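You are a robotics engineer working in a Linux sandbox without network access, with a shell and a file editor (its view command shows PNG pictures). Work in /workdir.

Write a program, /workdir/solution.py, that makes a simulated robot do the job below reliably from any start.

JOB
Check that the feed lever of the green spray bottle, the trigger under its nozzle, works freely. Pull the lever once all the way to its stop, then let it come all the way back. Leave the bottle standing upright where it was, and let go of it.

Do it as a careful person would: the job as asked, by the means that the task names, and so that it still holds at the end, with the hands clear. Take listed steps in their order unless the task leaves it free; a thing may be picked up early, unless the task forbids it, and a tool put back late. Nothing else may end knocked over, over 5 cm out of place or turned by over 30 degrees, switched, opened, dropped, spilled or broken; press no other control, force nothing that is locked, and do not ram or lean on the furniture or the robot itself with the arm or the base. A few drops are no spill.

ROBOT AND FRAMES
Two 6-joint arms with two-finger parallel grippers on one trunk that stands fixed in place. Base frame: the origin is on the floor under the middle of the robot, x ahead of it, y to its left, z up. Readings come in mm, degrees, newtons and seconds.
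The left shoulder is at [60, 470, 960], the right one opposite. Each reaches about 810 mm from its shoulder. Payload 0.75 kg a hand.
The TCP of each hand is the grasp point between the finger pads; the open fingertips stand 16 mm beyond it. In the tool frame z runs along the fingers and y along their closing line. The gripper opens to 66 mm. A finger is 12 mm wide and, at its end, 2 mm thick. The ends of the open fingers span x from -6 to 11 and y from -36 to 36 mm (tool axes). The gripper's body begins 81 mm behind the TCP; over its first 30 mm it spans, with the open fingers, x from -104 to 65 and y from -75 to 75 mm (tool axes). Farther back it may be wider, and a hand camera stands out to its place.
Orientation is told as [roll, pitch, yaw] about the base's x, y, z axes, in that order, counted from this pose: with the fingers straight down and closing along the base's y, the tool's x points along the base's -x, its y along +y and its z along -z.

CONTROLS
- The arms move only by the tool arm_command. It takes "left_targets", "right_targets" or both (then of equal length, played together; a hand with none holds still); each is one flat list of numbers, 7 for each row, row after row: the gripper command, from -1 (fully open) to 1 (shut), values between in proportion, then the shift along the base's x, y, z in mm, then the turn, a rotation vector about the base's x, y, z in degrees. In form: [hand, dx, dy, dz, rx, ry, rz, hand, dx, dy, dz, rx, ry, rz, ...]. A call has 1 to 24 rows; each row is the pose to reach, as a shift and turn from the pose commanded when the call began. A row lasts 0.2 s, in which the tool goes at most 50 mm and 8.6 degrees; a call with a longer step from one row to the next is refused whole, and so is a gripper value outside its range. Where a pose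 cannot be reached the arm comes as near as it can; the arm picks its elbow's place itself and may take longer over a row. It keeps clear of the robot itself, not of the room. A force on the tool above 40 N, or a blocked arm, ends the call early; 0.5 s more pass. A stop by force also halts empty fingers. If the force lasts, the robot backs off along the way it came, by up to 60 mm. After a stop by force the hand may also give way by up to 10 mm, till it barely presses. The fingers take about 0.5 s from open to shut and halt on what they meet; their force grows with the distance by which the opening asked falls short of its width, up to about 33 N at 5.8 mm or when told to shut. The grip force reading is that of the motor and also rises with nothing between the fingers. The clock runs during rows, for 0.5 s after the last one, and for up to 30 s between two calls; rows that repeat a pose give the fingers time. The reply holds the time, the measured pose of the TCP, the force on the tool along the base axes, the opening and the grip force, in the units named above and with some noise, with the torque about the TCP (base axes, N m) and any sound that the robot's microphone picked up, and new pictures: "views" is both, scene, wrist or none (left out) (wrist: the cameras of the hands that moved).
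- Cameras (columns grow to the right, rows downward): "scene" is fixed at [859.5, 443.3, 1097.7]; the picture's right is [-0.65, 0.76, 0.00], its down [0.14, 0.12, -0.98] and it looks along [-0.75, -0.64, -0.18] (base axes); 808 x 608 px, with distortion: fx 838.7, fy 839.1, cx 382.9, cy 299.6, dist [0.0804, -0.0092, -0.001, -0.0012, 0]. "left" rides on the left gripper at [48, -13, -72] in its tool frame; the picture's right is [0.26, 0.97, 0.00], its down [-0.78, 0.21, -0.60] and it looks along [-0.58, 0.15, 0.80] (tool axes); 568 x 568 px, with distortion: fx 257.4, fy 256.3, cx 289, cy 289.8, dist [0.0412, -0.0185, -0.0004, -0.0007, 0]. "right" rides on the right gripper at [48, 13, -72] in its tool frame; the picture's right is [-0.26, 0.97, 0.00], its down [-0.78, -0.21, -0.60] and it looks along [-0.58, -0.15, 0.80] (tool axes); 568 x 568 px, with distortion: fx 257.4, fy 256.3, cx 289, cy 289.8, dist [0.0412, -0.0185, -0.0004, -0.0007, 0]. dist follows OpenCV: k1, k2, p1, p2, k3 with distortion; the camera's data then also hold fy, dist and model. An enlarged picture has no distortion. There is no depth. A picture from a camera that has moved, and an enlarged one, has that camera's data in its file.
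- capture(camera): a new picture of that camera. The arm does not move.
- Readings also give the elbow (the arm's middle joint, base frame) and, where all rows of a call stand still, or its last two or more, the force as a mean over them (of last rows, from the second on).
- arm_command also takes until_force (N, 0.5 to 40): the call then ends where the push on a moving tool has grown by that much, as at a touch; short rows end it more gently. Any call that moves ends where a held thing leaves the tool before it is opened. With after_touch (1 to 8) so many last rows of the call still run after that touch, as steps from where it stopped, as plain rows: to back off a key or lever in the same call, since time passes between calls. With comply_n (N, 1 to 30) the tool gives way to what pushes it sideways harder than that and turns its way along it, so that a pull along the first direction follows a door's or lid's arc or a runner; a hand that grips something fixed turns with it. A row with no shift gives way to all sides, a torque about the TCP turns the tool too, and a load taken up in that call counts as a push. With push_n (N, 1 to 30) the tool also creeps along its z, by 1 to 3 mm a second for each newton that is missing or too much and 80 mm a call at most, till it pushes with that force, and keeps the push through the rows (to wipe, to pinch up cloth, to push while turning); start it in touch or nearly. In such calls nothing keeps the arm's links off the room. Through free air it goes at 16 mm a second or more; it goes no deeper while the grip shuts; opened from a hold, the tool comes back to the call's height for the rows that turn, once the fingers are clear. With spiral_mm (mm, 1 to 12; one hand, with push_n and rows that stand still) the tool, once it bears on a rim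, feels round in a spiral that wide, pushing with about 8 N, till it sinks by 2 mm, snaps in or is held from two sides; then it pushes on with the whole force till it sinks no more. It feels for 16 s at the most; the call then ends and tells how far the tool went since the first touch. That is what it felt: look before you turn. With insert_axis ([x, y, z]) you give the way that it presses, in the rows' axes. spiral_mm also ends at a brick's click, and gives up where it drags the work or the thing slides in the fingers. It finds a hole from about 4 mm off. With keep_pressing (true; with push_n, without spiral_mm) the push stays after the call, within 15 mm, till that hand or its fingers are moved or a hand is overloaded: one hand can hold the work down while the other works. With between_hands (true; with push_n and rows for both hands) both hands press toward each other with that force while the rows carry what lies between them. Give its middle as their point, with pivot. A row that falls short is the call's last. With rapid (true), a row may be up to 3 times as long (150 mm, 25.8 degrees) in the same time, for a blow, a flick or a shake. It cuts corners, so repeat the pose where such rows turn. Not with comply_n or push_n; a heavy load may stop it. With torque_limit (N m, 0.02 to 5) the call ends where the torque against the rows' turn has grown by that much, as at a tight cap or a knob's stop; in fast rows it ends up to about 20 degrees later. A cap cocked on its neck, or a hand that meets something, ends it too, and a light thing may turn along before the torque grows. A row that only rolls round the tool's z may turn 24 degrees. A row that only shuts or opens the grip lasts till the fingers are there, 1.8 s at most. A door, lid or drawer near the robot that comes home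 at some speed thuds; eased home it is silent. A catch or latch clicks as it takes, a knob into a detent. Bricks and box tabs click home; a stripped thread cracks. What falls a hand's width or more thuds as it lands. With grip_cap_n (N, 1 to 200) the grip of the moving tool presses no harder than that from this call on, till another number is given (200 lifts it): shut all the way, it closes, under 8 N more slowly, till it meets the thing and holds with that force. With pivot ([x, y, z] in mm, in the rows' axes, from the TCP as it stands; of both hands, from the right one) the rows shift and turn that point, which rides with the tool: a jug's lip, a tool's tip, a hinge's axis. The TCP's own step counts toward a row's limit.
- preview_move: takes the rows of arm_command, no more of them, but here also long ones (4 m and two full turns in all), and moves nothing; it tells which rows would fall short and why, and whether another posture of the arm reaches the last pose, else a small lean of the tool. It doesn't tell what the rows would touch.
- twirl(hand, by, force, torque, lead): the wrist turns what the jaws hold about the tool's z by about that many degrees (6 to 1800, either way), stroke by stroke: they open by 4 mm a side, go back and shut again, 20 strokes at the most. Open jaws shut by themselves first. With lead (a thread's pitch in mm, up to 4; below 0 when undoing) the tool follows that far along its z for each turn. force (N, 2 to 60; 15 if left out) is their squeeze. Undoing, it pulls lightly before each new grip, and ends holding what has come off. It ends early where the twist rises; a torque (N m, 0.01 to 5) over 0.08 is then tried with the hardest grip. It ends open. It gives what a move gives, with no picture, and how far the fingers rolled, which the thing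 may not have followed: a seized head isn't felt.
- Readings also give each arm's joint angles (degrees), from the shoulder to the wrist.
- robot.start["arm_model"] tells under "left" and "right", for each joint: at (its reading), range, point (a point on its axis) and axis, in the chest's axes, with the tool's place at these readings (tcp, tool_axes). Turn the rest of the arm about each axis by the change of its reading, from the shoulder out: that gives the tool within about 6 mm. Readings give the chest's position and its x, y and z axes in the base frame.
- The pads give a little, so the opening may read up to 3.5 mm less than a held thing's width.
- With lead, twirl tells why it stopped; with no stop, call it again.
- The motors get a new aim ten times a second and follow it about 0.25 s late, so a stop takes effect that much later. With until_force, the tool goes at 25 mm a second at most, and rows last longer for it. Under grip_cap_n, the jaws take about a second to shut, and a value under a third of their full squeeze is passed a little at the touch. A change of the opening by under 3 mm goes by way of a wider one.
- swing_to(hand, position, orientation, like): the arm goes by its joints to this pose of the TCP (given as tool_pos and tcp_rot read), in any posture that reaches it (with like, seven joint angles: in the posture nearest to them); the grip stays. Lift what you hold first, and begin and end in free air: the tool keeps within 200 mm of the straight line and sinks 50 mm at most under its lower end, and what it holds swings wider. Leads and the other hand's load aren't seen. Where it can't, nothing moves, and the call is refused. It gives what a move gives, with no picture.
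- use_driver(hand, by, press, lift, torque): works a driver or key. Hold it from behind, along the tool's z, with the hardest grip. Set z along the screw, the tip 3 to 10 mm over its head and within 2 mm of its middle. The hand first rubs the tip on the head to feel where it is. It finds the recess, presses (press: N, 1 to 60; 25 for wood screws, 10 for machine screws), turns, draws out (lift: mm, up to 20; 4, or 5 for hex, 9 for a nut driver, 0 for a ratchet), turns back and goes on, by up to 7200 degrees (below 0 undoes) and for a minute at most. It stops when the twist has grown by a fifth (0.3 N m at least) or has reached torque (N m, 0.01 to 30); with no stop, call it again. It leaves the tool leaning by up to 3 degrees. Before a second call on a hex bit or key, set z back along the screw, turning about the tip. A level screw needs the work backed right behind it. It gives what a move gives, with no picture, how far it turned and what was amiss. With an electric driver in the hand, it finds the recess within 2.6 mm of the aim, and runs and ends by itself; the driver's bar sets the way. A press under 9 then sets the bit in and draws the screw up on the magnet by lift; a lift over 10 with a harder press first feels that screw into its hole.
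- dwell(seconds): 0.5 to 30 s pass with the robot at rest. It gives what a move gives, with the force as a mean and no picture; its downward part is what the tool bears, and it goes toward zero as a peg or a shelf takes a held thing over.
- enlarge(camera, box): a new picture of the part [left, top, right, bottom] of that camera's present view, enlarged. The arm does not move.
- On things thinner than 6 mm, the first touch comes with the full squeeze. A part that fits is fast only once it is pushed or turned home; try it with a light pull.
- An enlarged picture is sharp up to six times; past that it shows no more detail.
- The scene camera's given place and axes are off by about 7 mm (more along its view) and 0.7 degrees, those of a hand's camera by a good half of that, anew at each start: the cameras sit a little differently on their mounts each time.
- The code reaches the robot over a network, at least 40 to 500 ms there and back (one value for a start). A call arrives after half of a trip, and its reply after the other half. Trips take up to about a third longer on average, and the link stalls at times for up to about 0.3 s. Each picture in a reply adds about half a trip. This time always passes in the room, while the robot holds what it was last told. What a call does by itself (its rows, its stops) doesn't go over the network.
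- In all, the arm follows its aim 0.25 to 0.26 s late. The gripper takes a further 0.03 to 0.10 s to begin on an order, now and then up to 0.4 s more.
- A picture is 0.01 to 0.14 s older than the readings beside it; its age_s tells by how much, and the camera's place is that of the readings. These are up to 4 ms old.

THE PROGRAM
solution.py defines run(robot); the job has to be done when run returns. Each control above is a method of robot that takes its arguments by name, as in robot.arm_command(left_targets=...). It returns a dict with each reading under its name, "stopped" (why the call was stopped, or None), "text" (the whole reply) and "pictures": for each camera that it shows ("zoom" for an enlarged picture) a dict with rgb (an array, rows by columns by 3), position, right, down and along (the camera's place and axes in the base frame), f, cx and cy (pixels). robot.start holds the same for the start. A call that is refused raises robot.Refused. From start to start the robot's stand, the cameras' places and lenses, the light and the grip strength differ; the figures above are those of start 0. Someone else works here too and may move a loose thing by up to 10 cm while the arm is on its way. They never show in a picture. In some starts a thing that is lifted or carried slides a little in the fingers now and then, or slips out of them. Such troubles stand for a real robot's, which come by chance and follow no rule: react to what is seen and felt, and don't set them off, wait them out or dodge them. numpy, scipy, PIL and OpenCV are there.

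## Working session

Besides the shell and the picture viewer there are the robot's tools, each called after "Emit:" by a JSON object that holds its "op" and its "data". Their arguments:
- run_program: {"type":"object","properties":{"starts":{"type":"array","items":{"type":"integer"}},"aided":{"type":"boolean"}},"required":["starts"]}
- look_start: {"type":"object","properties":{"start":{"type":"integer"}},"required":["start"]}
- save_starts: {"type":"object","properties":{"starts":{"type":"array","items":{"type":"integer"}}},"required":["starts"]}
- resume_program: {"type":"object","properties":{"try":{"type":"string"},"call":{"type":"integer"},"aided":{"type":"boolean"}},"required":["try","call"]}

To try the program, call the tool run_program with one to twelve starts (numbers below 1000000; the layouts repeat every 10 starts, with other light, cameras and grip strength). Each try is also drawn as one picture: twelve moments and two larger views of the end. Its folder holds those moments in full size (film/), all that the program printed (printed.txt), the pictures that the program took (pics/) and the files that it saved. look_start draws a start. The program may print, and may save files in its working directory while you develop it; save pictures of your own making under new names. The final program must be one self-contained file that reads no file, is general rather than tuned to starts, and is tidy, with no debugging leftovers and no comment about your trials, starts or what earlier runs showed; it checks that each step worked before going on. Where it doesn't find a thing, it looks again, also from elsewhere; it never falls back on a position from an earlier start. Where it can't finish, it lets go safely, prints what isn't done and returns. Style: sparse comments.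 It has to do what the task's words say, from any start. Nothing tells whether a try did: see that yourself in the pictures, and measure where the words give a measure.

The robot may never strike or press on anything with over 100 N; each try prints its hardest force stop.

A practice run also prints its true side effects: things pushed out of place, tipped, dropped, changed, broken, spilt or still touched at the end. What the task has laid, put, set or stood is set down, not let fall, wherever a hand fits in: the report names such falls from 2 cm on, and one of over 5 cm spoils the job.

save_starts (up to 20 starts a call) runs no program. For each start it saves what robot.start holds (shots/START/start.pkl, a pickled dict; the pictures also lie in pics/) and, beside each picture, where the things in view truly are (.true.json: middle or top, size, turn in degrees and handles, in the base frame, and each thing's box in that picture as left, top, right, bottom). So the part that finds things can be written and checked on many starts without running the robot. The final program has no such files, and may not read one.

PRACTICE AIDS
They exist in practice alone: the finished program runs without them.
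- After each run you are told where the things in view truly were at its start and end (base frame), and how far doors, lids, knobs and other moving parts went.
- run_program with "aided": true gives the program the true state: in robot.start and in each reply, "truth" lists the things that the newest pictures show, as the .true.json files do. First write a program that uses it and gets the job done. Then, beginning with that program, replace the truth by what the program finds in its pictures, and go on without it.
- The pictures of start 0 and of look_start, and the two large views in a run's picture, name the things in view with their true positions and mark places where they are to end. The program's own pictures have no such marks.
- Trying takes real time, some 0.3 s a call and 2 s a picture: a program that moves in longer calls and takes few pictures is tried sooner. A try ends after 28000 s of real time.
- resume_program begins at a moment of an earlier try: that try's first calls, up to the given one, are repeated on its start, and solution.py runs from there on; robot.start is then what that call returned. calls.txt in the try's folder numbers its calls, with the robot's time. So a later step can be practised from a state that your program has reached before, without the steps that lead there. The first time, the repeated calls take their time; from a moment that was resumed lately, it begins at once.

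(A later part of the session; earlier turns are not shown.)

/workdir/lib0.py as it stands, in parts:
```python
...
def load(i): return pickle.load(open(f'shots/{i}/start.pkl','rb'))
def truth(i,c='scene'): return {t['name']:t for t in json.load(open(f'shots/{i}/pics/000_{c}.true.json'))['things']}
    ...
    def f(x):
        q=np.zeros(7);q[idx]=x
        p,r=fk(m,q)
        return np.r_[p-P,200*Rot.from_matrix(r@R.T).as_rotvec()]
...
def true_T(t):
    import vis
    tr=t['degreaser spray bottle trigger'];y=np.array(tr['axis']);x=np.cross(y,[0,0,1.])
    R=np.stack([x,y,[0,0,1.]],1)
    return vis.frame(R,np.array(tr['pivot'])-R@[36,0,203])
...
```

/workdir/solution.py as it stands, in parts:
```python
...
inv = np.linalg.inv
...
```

```bash
cd /workdir; python3 -c "
import pickle,numpy as np
np.set_printoptions(precision=2,suppress=True,linewidth=190)
for i in (1,2,6):
    L=pickle.load(open(f'runs/004_start{i}/log.pkl','rb'))
    dq=np.array([l[1] for l in L[2:]]);lag=np.array([l[2] for l in L[2:]])
    if i==1:
        for l in L[2:]: print(l[0].astype(int),l[1],l[2])
    for j in range(6):
        a,b=lag[dq[:,j]>.4,j],lag[dq[:,j]<-.4,j]
        print(i,j,'hi %.2f+-%.2f lo %.2f+-%.2f  width %.2f mid %.2f'%(a.mean(),a.std(),b.mean(),b.std(),a.mean()-b.mean(),(a.mean()+b.mean())/2))
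"
```

```text
[ 0 25  0  0  0  0] [-2.65  0.26  1.07 -1.43  1.99 -0.62] [-0.27  0.39 -0.75  0.4   1.78 -1.08]
[  0 -25   0   0   0   0] [ 2.57 -0.01 -1.44  1.31 -2.1   0.43] [ 0.05  1.44 -1.36  0.67  1.43 -0.87]
[ 0 25  0  0  0  0] [-2.61  0.25  0.97 -1.35  2.   -0.34] [-0.27  0.34 -0.61  0.31  1.84 -1.05]
[  0 -25   0   0   0   0] [ 2.56  0.01 -1.06  1.22 -1.92  0.32] [ 0.07  1.35 -1.59  0.69  1.31 -0.72]
[25  0  0  0  0  0] [-0.32  3.98 -8.26 -1.12 -0.12  4.33] [-0.37  1.49 -1.57  0.46  1.45 -0.77]
[-25   0   0   0   0   0] [ 0.36 -1.08  6.55  1.11 -0.   -3.64] [ 0.05 -1.1  -0.59  0.68  1.47 -1.13]
[25  0  0  0  0  0] [-0.38  1.66 -7.42 -1.13  0.06  3.94] [-0.32  1.49 -1.5   0.51  1.43 -0.84]
[-25   0   0   0   0   0] [ 0.35 -0.87  6.03  1.    0.06 -3.42] [ 0.11 -1.33  0.02  0.85  1.38 -1.43]
[ 0  0 25  0  0  0] [ 0.08 -2.82  0.05 -0.44 -0.56  3.09] [ 0.03 -1.24 -0.53  0.54  1.42 -1.25]
[  0   0 -25   0   0   0] [ 0.15  0.17  0.19  0.56  0.04 -3.17] [-0.12  1.44 -0.46  0.71  1.89 -1.24]
[ 0  0 25  0  0  0] [-0.06 -0.13  0.   -0.55 -0.01  2.91] [-0.06 -1.28 -0.73  0.51  1.41 -0.99]
[  0   0 -25   0   0   0] [ 0.02  0.06  0.2   0.56  0.09 -2.97] [-0.08  1.52 -0.68  0.69  1.83 -1.17]
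[0 0 0 5 0 0] [ 0.08  0.02 -0.2  -4.53 -2.59  3.35] [ 0.01 -0.37 -0.87  0.46  1.16 -1.06]
[ 0  0  0 -5  0  0] [ 0.1   0.12  0.02  4.45  2.48 -3.12] [-0.11  1.55 -0.79  0.6   2.07 -1.03]
[0 0 0 5 0 0] [ 0.14  0.3  -0.41 -4.92 -2.51  3.89] [-0.08 -0.61 -0.78  0.76  1.33 -1.46]
[ 0  0  0 -5  0  0] [ 0.15  0.02 -0.03  4.49  2.65 -2.95] [-0.24  1.42 -0.68  0.88  2.02 -1.58]
[0 0 0 0 5 0] [-0.07  0.2  -0.05 -0.03  0.37  4.4 ] [-0.16  1.22 -0.63  0.91  1.65 -0.98]
[ 0  0  0  0 -5  0] [ 0.01  0.04  0.06  0.06 -0.04 -4.56] [-0.17  1.19 -0.7   0.85  1.68 -1.42]
[0 0 0 0 5 0] [-0.    0.06 -0.04 -0.06  0.05  4.95] [-0.16  1.13 -0.66  0.92  1.64 -1.38]
[ 0  0  0  0 -5  0] [-0.03  0.1   0.07  0.19  0.11 -5.12] [-0.13  1.05 -0.74  0.71  1.55 -1.24]
[0 0 0 0 0 5] [ 0.59 -0.39  4.39  4.32 -3.52 -3.27] [ 0.05 -0.92 -0.35  1.1   1.37 -1.52]
[ 0  0  0  0  0 -5] [-0.26  0.28 -4.44 -3.76  3.33  3.14] [-0.28  1.48 -1.21  0.78  2.03 -1.22]
[0 0 0 0 0 5] [ 0.57 -0.02  4.14  4.71 -3.32 -3.5 ] [-0.08 -0.86 -0.57  0.75  1.67 -1.25]
[ 0  0  0  0  0 -5] [-0.41  0.3  -4.34 -3.74  3.87  3.  ] [-0.25  1.51 -1.54  0.44  1.77 -0.82]
1 0 hi 0.02+-0.06 lo -0.26+-0.01  width 0.28 mid -0.12
1 1 hi 1.49+-0.00 lo -1.22+-0.09  width 2.71 mid 0.13
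1 2 hi -0.48+-0.25 lo -1.36+-0.27  width 0.89 mid -0.92
1 3 hi 0.76+-0.14 lo 0.52+-0.14  width 0.24 mid 0.64
1 4 hi 1.92+-0.12 lo 1.38+-0.14  width 0.53 mid 1.65
1 5 hi -1.06+-0.23 lo -1.28+-0.17  width 0.22 mid -1.17
2 0 hi 0.13+-0.03 lo -0.08+-0.02  width 0.21 mid 0.03
2 1 hi 1.43+-0.02 lo -1.41+-0.08  width 2.84 mid 0.01
2 2 hi -0.98+-0.28 lo -2.18+-0.20  width 1.20 mid -1.58
2 3 hi 0.93+-0.08 lo 0.40+-0.12  width 0.54 mid 0.67
2 4 hi 1.48+-0.09 lo 1.06+-0.05  width 0.42 mid 1.27
2 5 hi -0.30+-0.19 lo -0.82+-0.19  width 0.53 mid -0.56
6 0 hi 0.13+-0.02 lo -0.21+-0.00  width 0.35 mid -0.04
6 1 hi 1.42+-0.02 lo -0.98+-0.12  width 2.40 mid 0.22
6 2 hi -0.53+-0.06 lo -1.80+-0.15  width 1.27 mid -1.16
6 3 hi 0.86+-0.06 lo 0.46+-0.11  width 0.41 mid 0.66
6 4 hi 1.74+-0.16 lo 1.11+-0.25  width 0.63 mid 1.42
6 5 hi -0.74+-0.22 lo -1.07+-0.16  width 0.33 mid -0.91
```

```bash
cd /workdir; python3 -c "
import pickle,numpy as np
S=pickle.load(open('shape.pkl','rb'));k=1.012
for n,zc in (('body',0),('collar',0),('stem',0),('lever',1),('nozzle',1),('head',1)):
    v=S[n]*k;v[:,zc]+=2;print(n.upper(),'=',[tuple(r) for r in v.round(1).tolist()])
print((S['half']*k).round(1))
"
```

```text
BODY = [(2.0, 40.0, 24.7), (7.1, 40.9, 25.6), (32.4, 40.7, 26.3), (70.8, 40.8, 26.2), (80.9, 39.8, 25.3), (91.1, 35.8, 22.9), (103.2, 29.6, 18.9), (115.3, 23.6, 18.6), (125.5, 18.6, 17.6), (134.6, 14.1, 14.4), (142.7, 13.3, 13.4), (163.9, 13.4, 13.6)]
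COLLAR = [(161.9, 16.4), (179.3, 16.5), (179.9, 16.1)]
STEM = [(182.1, 10.9), (196.3, 10.9)]
LEVER = [(30.5, 204.4), (37.3, 204.4), (44.9, 174.0), (41.0, 176.2), (42.2, 156.4), (40.2, 156.1)]
NOZZLE = [(45.5, 206.8), (56.1, 206.8), (56.1, 219.3), (45.5, 219.2)]
HEAD = [(40.6, 204.5), (40.5, 220.4), (-20.9, 217.1), (-25.5, 214.6), (13.7, 196.0), (-29.3, 209.9), (-19.2, 194.3), (-36.2, 185.1), (-33.3, 182.7)]
[[5.  2. ]
 [6.3 1.7]
 [8.8 3.5]]
```

```bash
cd /workdir; cat > core.py <<'E'
"""Pull the spray bottle's trigger once: one hand comes in level from the side and squeezes
the trigger against the collar, steered by an outline model fitted to the hand camera's pictures."""
import cv2
import numpy as np
from numpy.linalg import inv, norm
from scipy.spatial.transform import Rotation as Rot

# The bottle, in mm: origin on the neck's axis at the foot, x toward the nozzle, z up.
# Round parts are rows of (z, half length[, half width]), flat ones outlines of (x, z).
BODY = [(2, 40, 24.7), (7, 40.9, 25.6), (32, 40.7, 26.3), (71, 40.8, 26.2), (81, 39.8, 25.3), (91, 35.8, 22.9),
        (103.2, 29.6, 18.9), (115.3, 23.6, 18.6), (125.5, 18.6, 17.6), (134.6, 14.1, 14.4), (143, 13.3, 13.4),
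        (164, 13.4, 13.6)]
COLLAR = [(161.9, 16.4), (179.3, 16.5), (179.9, 16.1)]
STEM = [(182, 10.9), (196, 10.9)]
LEVER = [(30.5, 204.4), (37.3, 204.4), (44.9, 174), (41, 176.2), (42.2, 156.4), (40.2, 156.1)]
NOZZLE = [(45.5, 206.8), (56.1, 206.8), (56.1, 219.3), (45.5, 219.2)]
HEAD = [(40.6, 204.5), (40.5, 220.4), (-20.9, 217.1), (-25.5, 214.6), (13.7, 196), (-29.3, 209.9), (-19.2, 194.3),
        (-36.2, 185.1), (-33.3, 182.7)]
HINGE = np.array([35.0, 0, 203])
NECK = np.array([0, 0, 162.0])
STROKE = 20.0
GREEN, ORANGE, WHITE = range(3)

# Corners of a finger in the tool frame, y counted outward from half the opening.
FINGER = np.array([(8.3, -0.06, 15.9), (-1.45, -0.19, 15.8), (-24.8, 6.24, -48), (18.26, 5.84, -38),
                   (8.3, 1.77, 15.9), (17.3, 21.63, -29.7)])
FINGER_EDGES = [(0, 1, 6), (1, 2, 30), (0, 3, 16), (4, 5, 20)]
OPEN = 66.0
JAW_STEP = 3.2
GRIP_HEIGHT = 156.5

JOINTS = [0, 1, 3, 4, 5, 6]
SLACK = np.array([0.28, 2.65, 1.1, 0.4, 0.5, 0.35])

STANDOFF = 200.0
# Stations on the way in: distance from the grip, and how far off (across, in height) the hand may leave each.
STATIONS = [(110, 15, 20), (55, 4, 6), (27, 0.8, 2), (18, 1.2, 2.5), (9, 1.3, 2.5), (0, 1.3, 1.5)]


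class Trouble(Exception):
    pass


class Disturbed(Trouble):
    """The approach has to begin anew."""


def frame(R, p):
    T = np.eye(4)
    T[:3, :3], T[:3, 3] = R, p
    return T


def apply(T, points):
    return np.asarray(points, float) @ T[:3, :3].T + T[:3, 3]


def turn(vector):
    return Rot.from_rotvec(vector, degrees=True).as_matrix()


def twist(A, B):
    """The shift and turn, in the outer axes, that take pose A to pose B."""
    return np.r_[B[:3, 3] - A[:3, 3], Rot.from_matrix(B[:3, :3] @ A[:3, :3].T).as_rotvec(degrees=True)]


def moved(T, step):
    return frame(turn(step[3:]) @ T[:3, :3], T[:3, 3] + step[:3])


def nudged(T, step, about=np.zeros(3)):
    """T after a step in its own axes."""
    R = turn(step[3:6])
    return T @ frame(R, step[:3] + about - R @ about)


def heading(T):
    return turn([0, 0, np.degrees(np.arctan2(T[1, 0], T[0, 0]))])


def ramp(x, low, high):
    return np.clip((x - low) / (high - low), 0, 1)


def eased(n):
    s = np.linspace(0, 1, n + 1)[1:]
    return s * s * (3 - 2 * s)


def rings(rows):
    a = np.linspace(0, 2 * np.pi, 40, endpoint=False)
    c, s = np.cos(a), np.sin(a)
    out = []
    for row in rows:
        power = 2 + 0.6 * ramp(row[1] / row[-1], 1, 1.5)
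        k = (np.abs(c) ** power + np.abs(s) ** power) ** (-1 / power)
        out.append(np.stack([row[1] * c * k, row[-1] * s * k, np.full(len(a), row[0])], 1))
    return out


def slab(corners, half_width, rounding):
    ball = np.array([p for p in np.ndindex(3, 3, 3) if p != (1, 1, 1)]) - 1.0
    ball *= rounding / norm(ball, axis=1)[:, None]
    return np.vstack([ball + (x, y, z) for x, z in corners for y in (-half_width, half_width)])


PARTS = [('body', GREEN, np.vstack(rings(BODY[i:i + 2]))) for i in range(len(BODY) - 1)] + [
    ('collar', ORANGE, np.vstack(rings(COLLAR))), ('stem', ORANGE, np.vstack(rings(STEM))),
    ('lever', ORANGE, slab(LEVER[:4], 5, 2)), ('lever', ORANGE, slab(LEVER[2:], 5, 2)),
    ('head', WHITE, slab(HEAD[:7], 8.8, 3.5)), ('head', WHITE, slab(HEAD[5:], 8.8, 3.5)),
    ('nozzle', ORANGE, slab(NOZZLE, 6.3, 1.7))]


def pulled(points, angle):
    return (points - HINGE) @ turn([0, angle, 0]).T + HINGE


def far_to_near(T):
    eye = inv(T)[:3, 3]
    rank = dict(body=1, collar=2, stem=3, head=5, lever=4 if eye[0] > 0 else 0, nozzle=6 if eye[0] > 45 else 4)
    return sorted(PARTS, key=lambda part: rank[part[0]])


def likeness(rgb):
    """How green, orange and white each colour is, from 0 to 1."""
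    r, g, b = np.moveaxis(rgb, -1, 0)
    top = rgb.max(-1)
    hue = (g - b) / np.maximum(r - b, 1)
    green = ramp((g - np.maximum(r, b)) / (g + 12), 0.08, 0.22)
    orange = ramp((r - b) / (r + 15), 0.2, 0.38) * ramp(hue, 0.15, 0.3) * ramp(hue, 1.15, 1.0)
    white = ramp((top - rgb.min(-1)) / (top + 10), 0.25, 0.15) * ramp(top, 50, 75)
    return np.stack([green, orange, white], -1)


class View:
    def __init__(self, picture):
        self.rgb = np.asarray(picture['rgb'], np.float32)
        self.f = np.array([picture['f'], picture.get('fy', picture['f'])])
        self.centre = np.array([picture['cx'], picture['cy']])
        self.dist = np.asarray(picture.get('dist', np.zeros(5)), float)
        axes = np.stack([picture['right'], picture['down'], picture['along']], 1)
        self.pose = frame(Rot.from_matrix(axes).as_matrix(), picture['position'])
        self.hidden = np.zeros(self.rgb.shape[:2], np.uint8)
        self.hidden_beyond = 0.0

    def project(self, points):
        xy = points[:, :2] / np.maximum(points[:, 2:], 1)
        x, y = xy.T
        k1, k2, p1, p2, k3 = self.dist
        r = np.minimum(x * x + y * y, 2.6)
        bend = np.stack([2 * p1 * x * y + p2 * (r + 2 * x * x), p1 * (r + 2 * y * y) + 2 * p2 * x * y], 1)
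        return (xy * (1 + r * (k1 + r * (k2 + r * k3)))[:, None] + bend) * self.f + self.centre

    def rays(self, pixels):
        """Unit directions in the base frame."""
        K = np.array([[self.f[0], 0, self.centre[0]], [0, self.f[1], self.centre[1]], [0, 0, 1]])
        xy = cv2.undistortPoints(np.asarray(pixels, float).reshape(-1, 1, 2), K, self.dist)[:, 0]
        rays = np.c_[xy, np.ones(len(xy))] @ self.pose[:3, :3].T
        return rays / norm(rays, axis=1)[:, None]

    def hide_fingers(self, mount, gap):
        solid = np.vstack([FINGER, [(-25, 24, -48), (19, 24, -42)]]) + [0, gap / 2, 0]
        for side in (-1, 1):
            pixels = self.project(apply(mount, solid * [1, side, 1]))
            cv2.fillConvexPoly(self.hidden, cv2.convexHull(pixels.round().astype(np.int32)), 1)
        self.hidden = cv2.dilate(self.hidden, np.ones((7, 7)))
        self.hidden_beyond = apply(mount, [0, 0, 16])[2]

    def shows(self, points):
        pixels = self.project(points)
        ok = (pixels >= 4).all(1) & (pixels < np.array(self.hidden.shape[::-1]) - 5).all(1) & (points[:, 2] > 10)
        u, v = pixels[ok].astype(int).T
        ok[ok] = (self.hidden[v, u] == 0) | (points[ok, 2] < self.hidden_beyond)
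        return ok

    def scan(self, pixels, normals, reach):
        """Colours and their slope across an edge, at half-pixel steps."""
        steps = np.arange(-reach - 3, reach + 3.1, 0.5)
        line = pixels[:, None] + normals[:, None] * steps[:, None]
        along = normals[:, None, ::-1] * [1, -1]
        rgb = sum(cv2.remap(self.rgb, (line + k * along).astype(np.float32), None, cv2.INTER_LINEAR,
                            borderMode=cv2.BORDER_REPLICATE) for k in (-1, 0, 1)) / 3
        slope = norm(rgb[:, 8:-4] - rgb[:, 4:-8], axis=2) + norm(rgb[:, 7:-5] - rgb[:, 5:-7], axis=2)
        return rgb, slope


def best_edges(slope, merit, reach):
    """The offset and merit of the best slope peak in each scan."""
    steps = np.linspace(-reach, reach, slope.shape[1])
    a, b, c = slope[:, :-2], slope[:, 1:-1], slope[:, 2:]
    merit = merit[:, 1:-1] * (b >= a) * (b > c)
    exact = steps[1:-1] + 0.25 * np.clip((a - c) / np.minimum(a - 2 * b + c, -1e-6), -1, 1)
    pick = np.arange(len(slope)), (merit * np.exp(-0.5 * (steps[1:-1] / reach) ** 2)).argmax(1)
    return exact[pick], merit[pick]


def finger_points(gap):
    """Points on the fingers' straight edges, and the edges' directions."""
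    points, along = [], []
    for side in (-1, 1):
        corners = (FINGER + [0, gap / 2, 0]) * [1, side, 1]
        for a, b, n in FINGER_EDGES:
            points.append(np.linspace(corners[a], corners[b], n + 2)[1:-1])
            along.append(np.tile(corners[b] - corners[a], (n, 1)))
    return np.vstack(points), np.vstack(along)


def fit_mount(views, gap, nominal):
    """The tool's pose in the hand camera's frame, from the fingers' edges, and the share of them matched."""
    lens = views[0]
    points, along = finger_points(gap)

    def sketch(x, points=points):
        return lens.project(apply(nudged(nominal, x), points))

    def normals_at(x):
        d = sketch(x, points + 0.01 * along) - sketch(x)
        return d[:, ::-1] * [1, -1] / norm(d, axis=1)[:, None]

    x = np.zeros(6)
    normals = normals_at(x)
    grid = np.stack(np.meshgrid(*[np.arange(-12, 12.1, 0.9)] * 3), -1).reshape(-1, 3)
    slopes = [np.dstack(np.gradient(cv2.GaussianBlur(np.log(v.rgb.mean(2) + 20), (0, 0), 2))[::-1]) for v in views]
    scores = []
    for batch in np.array_split(grid, 16):
        pixels = sketch(x, (points + batch[:, None]).reshape(-1, 3)).reshape(len(batch), -1, 2).astype(np.float32)
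        sampled = np.stack([cv2.remap(slope, pixels, None, cv2.INTER_LINEAR) for slope in slopes])
        across, lengthwise = (sampled * normals).sum(3), (sampled * normals[:, ::-1] * [1, -1]).sum(3)
        scores.append(np.clip(np.abs(across) - np.abs(lengthwise), 0, 0.03).mean((0, 2)))
    x[:3] = grid[np.concatenate(scores).argmax()]

    prior = np.array([0.05, 0.05, 0.05, 40, 40, 40])
    for reach in (6, 4, 3, 2):
        pixels, normals = sketch(x), normals_at(x)
        slope = np.vstack([v.scan(pixels, normals, reach)[1] for v in views])
        shift, strength = best_edges(slope, slope, reach)
        trust = ramp(strength, 10, 35) * np.tile(lens.shows(apply(nudged(nominal, x), points)), len(views))
        J = np.stack([((sketch(x + 1e-3 * e) - pixels) * normals).sum(1) / 1e-3 for e in np.eye(6)], 1)
        J = np.tile(J, (len(views), 1))
        dx = np.zeros(6)
        for scale in (1, 0.5, 0.3):
            w = trust / (1 + ((J @ dx - shift) / (scale * reach)) ** 2) ** 2
            dx = np.linalg.solve(J.T @ (J * w[:, None]) + np.diag(prior), J.T @ (w * shift) - prior * x)
        x = x + dx
    return nudged(nominal, x), np.mean((np.abs(J @ dx - shift) < 1) & (trust > 0.3))


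def outline(view, T, angle):
    """Model points on the bottle's visible outlines, with their picture normals, colours and parts."""
    hulls = []
    for name, colour, points in far_to_near(T):
        seen = apply(T, pulled(points, angle) if name == 'lever' else points)
        xy = seen[:, :2] / np.maximum(seen[:, 2:], 1) * view.f
        a = cv2.convexHull(xy.astype(np.float32), returnPoints=False)[:, 0]
        b = np.roll(a, -1)
        length = norm(xy[b] - xy[a], axis=1) + 1e-9
        sides = (xy[b] - xy[a])[:, ::-1] * [1, -1] / length[:, None]
        ends = np.cumsum(length)
        at = np.arange(0.5, ends[-1], max(3.0, ends[-1] / 150))
        e = np.searchsorted(ends, at)
        t = ((ends[e] - at) / length[e])[:, None]
        za, zb = seen[a[e], 2:], seen[b[e], 2:]
        u = t * zb / (t * zb + (1 - t) * za)
        hulls.append(dict(name=name, colour=colour, sides=sides, offsets=(sides * xy[a]).sum(1), normals=sides[e],
                          xy=xy[a[e]] * t + xy[b[e]] * (1 - t), points=points[a[e]] * u + points[b[e]] * (1 - u)))
    columns = []
    for i, hull in enumerate(hulls):
        keep = np.ones(len(hull['xy']), bool)
        for j, other in enumerate(hulls):
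            if j > i or (j < i and other['colour'] == hull['colour']):
                margin = 2 if other['name'] != hull['name'] else -0.02 if hull['name'] == 'body' else 0.02
                keep[keep] = (hull['xy'][keep] @ other['sides'].T - other['offsets']).max(1) > margin
        columns.append((hull['points'][keep], hull['normals'][keep], np.full(keep.sum(), hull['colour']),
                        np.full(keep.sum(), hull['name'])))
    return [np.concatenate(column) for column in zip(*columns)]


class Fit:
    """The bottle's pose T in the camera's frame and its lever's angle, fitted to a picture's edges."""

    def __init__(self, view, T, angle=0.0, lever_free=False):
        self.T, self.angle, self.quality, self.matched = T, angle, 0.0, 0
        for reach in (14, 10, 7, 5, 3, 3):
            points, normals, colours, names = outline(view, self.T, self.angle)
            shown = view.shows(self.placed(points, names))
            if shown.sum() < 40:
                return
            points, normals, colours, names = points[shown], normals[shown], colours[shown], names[shown]
            pixels = view.project(self.placed(points, names))
            rgb, slope = view.scan(pixels, normals, reach)
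            like = np.take_along_axis(likeness(rgb), colours[:, None, None], 2)[..., 0]
            inside = (like[:, :-12] + like[:, 2:-10]) / 2
            outside = (like[:, 12:] + like[:, 10:-2]) / 2 * np.where(colours == WHITE, 0.4, 0.85)[:, None]
            shift, merit = best_edges(slope, (slope > 12) * np.sqrt(slope) * inside * (1 - outside), reach)
            trust = (merit > 1.3) * np.where(colours == WHITE, 0.3, 1.0)

            def misfit(x):
                gaps = ((view.project(self.placed(points, names, x)) - pixels) * normals).sum(1) - shift
                lean = np.degrees(view.pose[2, :3] @ nudged(self.T, x)[:3, :2])
                return np.r_[gaps, 0.5 * lean, x[6] * (0.02 if lever_free else 100)]

            x = np.zeros(7)
            r = misfit(x)
            J = np.stack([(misfit(1e-3 * e) - r) / 1e-3 for e in np.eye(7)], 1)
            for scale in (1, 0.5, 0.3, 0.2):
                w = np.r_[trust / (1 + ((r + J @ x)[:-3] / (scale * reach)) ** 2) ** 2, 1, 1, 1]
                x = -np.linalg.solve(J.T @ (J * w[:, None]) + 0.02 * reach * np.eye(7), J.T @ (w * r))
            good = (trust > 0) & (np.abs(misfit(x)[:-3]) < 1.3)
            self.T, self.angle = nudged(self.T, x, NECK), self.angle + x[6]
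        self.matched = good.sum()
        self.quality = min(good[names == n].sum() / max((names == n).sum(), 12) for n in ('body', 'collar', 'lever'))

    def placed(self, points, names, x=np.zeros(7)):
        points = np.where((names == 'lever')[:, None], pulled(points, self.angle + x[6]), points)
        return apply(nudged(self.T, x, NECK), points)

    @property
    def sure(self):
        return self.quality > 0.5


def rough_poses(view):
    """Poses of an upright bottle under the tops of the largest green patches, the likeliest first."""
    like = likeness(cv2.GaussianBlur(view.rgb, (0, 0), 1))
    green = cv2.morphologyEx((like[..., GREEN] > 0.7).astype(np.uint8), cv2.MORPH_OPEN, np.ones((5, 5)))
    _, patches, stats, _ = cv2.connectedComponentsWithStats(green)
    gain = (like * [1.6, 6, 1] - [0.6, 3, 1]) * (view.hidden == 0)[..., None]
    gain = cv2.resize(np.dstack([np.zeros(green.shape), gain]), None, fx=0.25, fy=0.25, interpolation=cv2.INTER_AREA)
    to_camera = inv(view.pose)
    found = []
    for patch in 1 + np.argsort(-stats[1:, cv2.CC_STAT_AREA])[:3]:
        if stats[patch, cv2.CC_STAT_AREA] < 250:
            break
        rays = view.rays(np.argwhere(patches == patch)[:, ::-1])
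        ray = rays[rays[:, 2] >= np.percentile(rays[:, 2], 98)].mean(0)
        across = np.cross(ray, [0, 0, 1])

        def pose(x):
            neck = view.pose[:3, 3] + np.exp(x[0]) * ray + x[2] * across + [0, 0, x[3]]
            return to_camera @ frame(turn([0, 0, x[1]]), neck - NECK)

        def score(x):
            T = pose(x)
            labels = np.zeros(gain.shape[:2], np.uint8)
            for _, colour, points in far_to_near(T):
                pixels = np.clip(view.project(apply(T, points[::3])) / 4, -2000, 2000)
                cv2.fillConvexPoly(labels, cv2.convexHull((pixels * 8).astype(np.int32)), colour + 1, shift=3)
            return np.take_along_axis(gain, labels[..., None], 2).sum()

        far = max(np.arange(4.1, 7.1, 0.1), key=lambda d: max(score([d, yaw, 0, 0]) for yaw in (0, 60, 180, 240)))
        for yaw in range(0, 360, 45):
            x = np.array([far, yaw, 0, 0])
            best = score(x)
            for size in (1, 1, 1, 0.5, 0.5, 0.25):
                for step in np.diag([0.06, 12, 4, 4]) * size:
                    best, x = max([(best, x)] + [(score(y), y) for y in (x - step, x + step)], key=lambda s: s[0])
            found.append((best, pose(x)))
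    return [T for best, T in sorted(found, key=lambda s: -s[0])[:4] if best > 0]


def locate(view):
    fits = [Fit(view, T) for T in rough_poses(view)]
    return max((fit for fit in fits if fit.sure), key=lambda fit: fit.matched, default=None)


class Arm:
    def __init__(self, robot, side):
        self.robot, self.side = robot, side
        start = robot.start
        self.model = start['arm_model'][side]
        self.chest = frame(np.array(start['chest axes']).T, start['chest position'])
        self.read(start)
        self.first_view = View(start['pictures'][side])
        self.mount = inv(self.first_view.pose) @ self.pose
        self.aim, self.gap_aim = self.pose, OPEN
        self.forget_slack()

    def read(self, reply):
        R = Rot.from_euler('xyz', reply[self.side + '_tcp_rot'], degrees=True).as_matrix()
        self.pose = frame(R @ np.diag([-1.0, 1, -1]), reply[self.side + '_tool_pos'])
        self.angles = np.array(reply[self.side + '_joint angles'])[JOINTS]
        self.gap, self.force = reply[self.side + '_finger_gap'], reply[self.side + '_gripper_force']

    def view(self):
        return View(self.robot.capture(camera=self.side)['pictures'][self.side])

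    def chain(self, angles):
        """The tool's pose at these joint angles, and its Jacobian."""
        T, hinges = self.chest, []
        for j, angle in zip(JOINTS, angles):
            axis, point = np.array(self.model['axis'][j]), np.array(self.model['point'][j])
            hinges.append((T[:3, :3] @ axis, apply(T, point)))
            R = turn(axis * (angle - self.model['at'][j]))
            T = T @ frame(R, point - R @ point)
        T = T @ frame(np.array(self.model['tool_axes']).T, self.model['tcp'])
        return T, np.stack([np.r_[np.radians(np.cross(a, T[:3, 3] - p)), a] for a, p in hinges], 1)

    def joint_change(self, step, free=np.ones(6, bool), rounds=4):
        """The change of the free joints that moves the tool by this step, and what is left of the step."""
        goal = moved(self.chain(self.angles)[0], step)
        change = np.zeros(6)
        for k in range(rounds):
            T, J = self.chain(self.angles + change)
            d = np.linalg.lstsq(J[:, free], twist(T, goal), rcond=1e-3)[0]
            change[free] += d / max(1, np.abs(d).max() / 12)
        return change, twist(self.chain(self.angles + change)[0], goal)

    def room_at(self, pose):
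        """Degrees left to the nearest joint limit or the stretched elbow at this pose; below 0 if out of reach."""
        change, rest = self.joint_change(twist(self.pose, pose), rounds=30)
        angles = self.angles + change
        low, high = np.array(self.model['range'])[JOINTS].T
        room = min((angles - low).min(), (high - angles).min(), angles[2] - 12, abs(angles[4]) - 10)
        return room if norm(rest) < 1 else -1

    def lag(self):
        return self.joint_change(twist(self.pose, self.aim))[0]

    def forget_slack(self):
        middle = self.lag() * (np.arange(6) != 1)
        self.lag_up, self.lag_down = middle + SLACK / 2, middle - SLACK / 2

    def play(self, poses, gaps=None):
        gaps = [self.gap_aim] * len(poses) if gaps is None else gaps
        for first in range(0, len(poses), 24):
            batch = list(zip(poses, gaps))[first:first + 24]
            rows = [float(v) for pose, gap in batch for v in (1 - 2 * gap / OPEN, *twist(self.aim, pose))]
            reply = self.robot.arm_command(**{self.side + '_targets': rows}, views='none')
            self.read(reply)
            self.aim, self.gap_aim = batch[-1]
            if reply['stopped']:
                self.aim = self.pose
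                self.forget_slack()
                raise Disturbed(f'the {self.side} arm was stopped: {reply["stopped"]}')

    def travel(self, *goals):
        poses = [self.aim]
        for goal in goals:
            begin = poses[-1]
            step = twist(begin, goal)
            n = int(max(norm(step[:3]) / 28, norm(step[3:]) / 5.4)) + 2
            poses += [moved(begin, step * s) for s in eased(n)]
        self.play(poses[1:] + poses[-1:])
        self.forget_slack()

    def shift(self, step, gap=None):
        """A short, exact move: each joint's friction slack is taken up first, and learnt from the outcome."""
        change = self.joint_change(step)[0]
        if abs(change[1]) < 0.25:
            change = self.joint_change(step, free=np.arange(6) != 1)[0]
        up, down = change > 0.04, change < -0.04
        lag = self.lag()
        resting = np.clip(lag, self.lag_down + 0.15 * SLACK, self.lag_up - 0.15 * SLACK)
        take_up = np.where(up, self.lag_up, np.where(down, self.lag_down, resting)) - lag
        n = int(max(norm(step[:3]) / 12, norm(step[3:]) / 2)) + 2
        path = [take_up / 2, take_up] + [take_up + change * s for s in eased(n)]
        begin = self.chain(self.angles + lag)[0]
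        poses = [moved(self.aim, twist(begin, self.chain(self.angles + lag + q)[0])) for q in path]
        gap = self.gap_aim if gap is None else gap
        self.play(poses + poses[-1:], [self.gap_aim] * 3 + [gap] * n)
        lag = self.lag()
        self.lag_up = np.where(up, 0.2 * self.lag_up + 0.8 * lag, self.lag_up)
        self.lag_down = np.where(down, 0.2 * self.lag_down + 0.8 * lag, self.lag_down)
        width = np.clip(self.lag_up - self.lag_down, 0.85 * SLACK, 1.15 * SLACK)
        self.lag_up = np.where(down, self.lag_down + width, self.lag_up)
        self.lag_down = np.where(up, self.lag_up - width, self.lag_down)


def grip_pose(flank, skew):
    """The tool in the bottle's frame, camera up, coming from this flank and skewed toward the nozzle."""
    z = turn([0, 0, flank * skew]) @ [0, -flank, 0]
    y = np.cross(z, [0, 0, 1])
    held = np.vstack([rings(COLLAR)[0], slab([(43.6, 166)], 5, 2)])
    middle = y * ((held @ y).max() + (held @ y).min()) / 2 + z * (z[0] * 22 - 2)
    return frame(np.stack([[0, 0, 1], y, z], 1), middle + [0, 0, GRIP_HEIGHT])


def backed(T, distance, rise=0.0):
    return T @ frame(np.eye(3), [rise, 0, -distance])


class Job:
    def __init__(self, robot):
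        self.robot = robot
        self.arms = [Arm(robot, 'left'), Arm(robot, 'right')]
        self.arm = None
        self.bottle = None
        self.course = np.eye(3)
        self.lever = 0.0
        self.todo = ['pull the lever to its stop', 'let it come back', 'leave the bottle standing, hands clear']

    def survey(self):
        """Find the bottle with whichever camera shows it."""
        view = View(self.robot.capture(camera='scene')['pictures']['scene'])
        fit = locate(view)
        if not fit:
            raise Trouble('the bottle was not found')
        self.bottle = view.pose @ fit.T
        self.course = heading(self.bottle)

    def choose(self):
        upright = frame(self.course, apply(self.bottle, NECK) - NECK)
        options = []
        for arm in self.arms:
            for flank in (1, -1):
                for skew in (5, 12, 20, 28, -4, -12, -20):
                    grip = grip_pose(flank, skew)
                    room = min(arm.room_at(backed(upright @ grip, d)) for d in (0, STANDOFF))
                    if room > 0:
                        options.append((abs(skew - 5) + 1.5 * max(0, 36 - room) + (arm.side == 'right'), arm, grip))
        if not options:
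            raise Trouble('the bottle is out of reach')
        _, self.arm, self.grip = min(options, key=lambda option: option[0])
        return backed(upright @ self.grip, STANDOFF, 35)

    def look(self, lever=None):
        """Fit the bottle in the hand camera; gives the tool's pose in the bottle's frame."""
        arm = self.arm
        for _ in range(2):
            view = arm.view()
            view.hide_fingers(arm.mount, arm.gap)
            expected = arm.mount @ inv(arm.pose) @ self.bottle
            fit = Fit(view, expected, lever or 0.0, lever is not None)
            if not fit.sure:
                fit = locate(view)
            if fit:
                self.bottle, self.lever = arm.pose @ inv(arm.mount) @ fit.T, fit.angle
                self.here = inv(fit.T) @ arm.mount
                return
        raise Disturbed('the hand camera lost the bottle')

    def error(self, distance):
        """The step to the station at this distance, in the grip's axes."""
        step = twist(self.here, backed(self.grip, distance))
        return np.r_[step[:3] @ self.grip[:3, :3], step[3:] @ self.grip[:3, :3]]

    def step_to(self, distance):
        arm = self.arm
        before, pose = self.here, arm.pose
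        step = twist(self.here, backed(self.grip, distance))
        arm.shift(np.r_[self.course @ step[:3], self.bottle[:3, :3] @ step[3:]])
        self.look()

    def approach(self):
        arm = self.arm
        for distance, across, height in STATIONS:
            for _ in range(8):
                self.step_to(distance)
                e = self.error(distance)
                if abs(e[1]) < across and abs(e[0]) < height and abs(e[2]) < height + 1 and norm(e[3:]) < height + 0.5:
                    break
            else:
                raise Disturbed('the hand did not line up with the lever')

    def work_jaws(self, gap, expected):
        """Move the jaws while the hand gives way, so that the finger behind the collar stays where it is."""
        arm = self.arm
        goal = moved(self.start, np.r_[self.rear * max(0, self.span - expected) / 2, 0, 0, 0])
        arm.shift(twist(arm.pose, goal), gap)
        self.look(np.clip((self.span - arm.gap) * 1.55, 0, STROKE))

    def pull(self):
        arm = self.arm
        self.start, self.span = arm.pose, 60.0
        self.rear = -self.course @ self.grip[:3, 1] * np.sign(self.grip[0, 1])
        while True:
            gap = arm.gap
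            self.work_jaws(arm.gap_aim - JAW_STEP, max(arm.gap - JAW_STEP, self.span - 13))
            if arm.gap - arm.gap_aim > 6:
                break

    def release(self):
        arm = self.arm
        while arm.gap_aim < OPEN - 1:
            gap = min(OPEN, arm.gap_aim + JAW_STEP)
            self.work_jaws(gap, max(arm.gap, gap + 1))

    def withdraw(self):
        for distance in (0, 9, 18, 30, 60, 110):
            self.step_to(distance)

    def do(self):
        self.survey()
        standoff = self.choose()
        arm = self.arm
        high = max(arm.pose[2, 3], standoff[2, 3] + 110)
        arm.travel(*[frame(T[:3, :3], [*T[:2, 3], high]) for T in (arm.aim, standoff)], standoff)
        arm.mount, share = fit_mount([arm.first_view, arm.view()], OPEN, arm.mount)
        self.share = share
        self.look()
        self.approach()
        self.pull()
        self.release()
        self.withdraw()


def run(robot):
    Job(robot).do()
E
cat > dev.py <<'E'

import pickle, traceback
np.set_printoptions(precision=1, suppress=True, linewidth=190)
LOG = []
class Spy:
    def __init__(self, robot):
        self.r = robot; self.start = robot.start; self.Refused = robot.Refused; self.t = 0; self.truth = None; self.last = robot.start
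    def capture(self, **k):
        r = self.r.capture(**k); LOG.append((self.last, r)); self.truth = r.get('truth'); return r
    def arm_command(self, **k):
        r = self.r.arm_command(**k); self.t = r['time_s']; self.last = r
        if r['stopped'] or 'sound' in r['text']: print('REPLY', r['stopped'], [l for l in r['text'].split('\n') if 'sound' in l])
        return r
    def __getattr__(self, n): return getattr(self.r, n)
_look = Job.look
def look(self, *a, **k):
    _look(self, *a, **k)
    t = self.robot.truth; s = ''
    if t:
        t = {t['name']: t for t in (t if isinstance(t, list) else t['things'])}
        tr, b = t.get('degreaser spray bottle trigger'), t.get('degreaser spray bottle')
        if tr and b: s = f"| true {tr['now']} pv {tr['pivot']} yaw {b['yaw']} tilt {b['tilt']}"
    arm = self.arm
    print(f"{self.robot.t:5.1f} q{LASTQ[0]:.2f}", -self.error(0), f"gap {arm.gap_aim:.1f}/{arm.gap} F {arm.force} lever {self.lever:.1f}", apply(self.bottle, NECK), s)
Job.look = look
LASTQ = [0]
_init = Fit.__init__
def init(self, *a, **k):
    _init(self, *a, **k); LASTQ[0] = self.quality
Fit.__init__ = init
_fm = fit_mount
def fit_mount(views, gap, nominal):
    M, q = _fm(views, gap, nominal); print('mount', twist(np.eye(4), inv(nominal) @ M), round(q, 2)); return M, q
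_run = run
def run(robot):
    try: _run(Spy(robot))
    finally: pickle.dump(LOG, open('log.pkl', 'wb'))
E
cat core.py dev.py > solution.py
cat > t3.py <<'E'
from lib0 import *
import core,time
np.set_printoptions(precision=1,suppress=True,linewidth=150)
class R:
    def __init__(s,i): s.start=load(i)
    def capture(s,camera): return s.start
for i in range(20):
    t=time.time();j=core.Job(R(i));j.survey();t1=time.time();so=j.choose()
    print(i,core.twist(true_T(truth(i)),j.bottle),j.arm.side,j.grip[:3,3],j.grip[:3,2],round(j.arm.room_at(core.backed(so,-200,-35))),round(t1-t,1),round(time.time()-t1,1))
E
python3 t3.py
```

```text
0 [ 1.2 -5.4 -7.1 -0.1 -0.3  0.2] left [ 14.7   1.4 156.5] [ 0.1 -1.   0. ] 22 1.9 1.0
1 [-1.1 -0.8  9.   0.7  0.   1. ] left [ 14.7   1.4 156.5] [ 0.1 -1.   0. ] 20 1.1 1.0
2 [ 6.2 12.7 -2.2  0.7  0.3  0. ] left [ 14.7   1.4 156.5] [ 0.1 -1.   0. ] 9 1.1 1.0
3 [ 5.6 -6.2 -5.3 -0.2 -0.3  0.5] left [ 14.7   1.4 156.5] [ 0.1 -1.   0. ] 21 1.1 1.0
4 [ 1.5  8.  -1.7  0.3  0.1 -0.5] left [ 14.7   1.4 156.5] [ 0.1 -1.   0. ] 19 1.1 1.0
5 [-4.3  2.8  1.9  0.6  0.6  0.2] left [ 14.7   1.4 156.5] [ 0.1 -1.   0. ] 11 0.9 0.8
6 [-6.7  1.4 -5.2 -0.8  0.2  1.3] left [ 14.7   1.4 156.5] [ 0.1 -1.   0. ] 24 1.0 0.8
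7 [19.5  8.5  6.5 -0.3  0.2 -0.1] left [ 14.7   1.4 156.5] [ 0.1 -1.   0. ] 17 1.0 0.9
8 [11.1  7.  -0.4  0.4 -0.4  0.6] left [ 14.7   1.4 156.5] [ 0.1 -1.   0. ] 9 1.7 0.9
9 [-0.9 -1.9 11.1 -0.5  0.2 -0.6] left [ 14.7   1.4 156.5] [ 0.1 -1.   0. ] 24 1.0 0.9
10 [ 7.7 -1.1 -0.  -0.1 -0.8 -0.1] left [ 14.7   1.4 156.5] [ 0.1 -1.   0. ] 22 1.7 0.9
11 [-6.4  2.9 -1.8  0.  -0.2 -0.1] left [ 14.7   1.4 156.5] [ 0.1 -1.   0. ] 20 1.0 0.9
12 [ 8.3  7.5  0.3  0.2 -0.5  0. ] left [ 14.7   1.4 156.5] [ 0.1 -1.   0. ] 9 1.8 1.1
13 [-14.6  10.2   0.4   1.    0.1   0.1] left [ 14.7   1.4 156.5] [ 0.1 -1.   0. ] 25 1.3 1.1
14 [-14.    3.5  -2.5  -0.1   0.2  -1.2] left [ 14.7   1.4 156.5] [ 0.1 -1.   0. ] 20 1.7 0.9
15 [ 0.8 -9.   3.6  0.  -0.3  0.3] right [ 14.7  -1.4 156.5] [0.1 1.  0. ] 11 1.1 1.0
16 [ 1.9 14.5  2.5  0.6 -0.5 -0.9] left [ 14.7   1.4 156.5] [ 0.1 -1.   0. ] 24 1.0 0.9
17 [ 5.1  4.5 -0.1 -0.1  0.1 -0.4] left [ 14.7   1.4 156.5] [ 0.1 -1.   0. ] 18 1.7 0.8
18 [-0.9  9.7  4.9  0.   0.3 -0.4] left [ 14.7   1.4 156.5] [ 0.1 -1.   0. ] 11 1.0 0.8
19 [-6.5 17.5 -0.7 -0.  -0.4 -0.6] left [ 14.7   1.4 156.5] [ 0.1 -1.   0. ] 25 1.0 0.8
```

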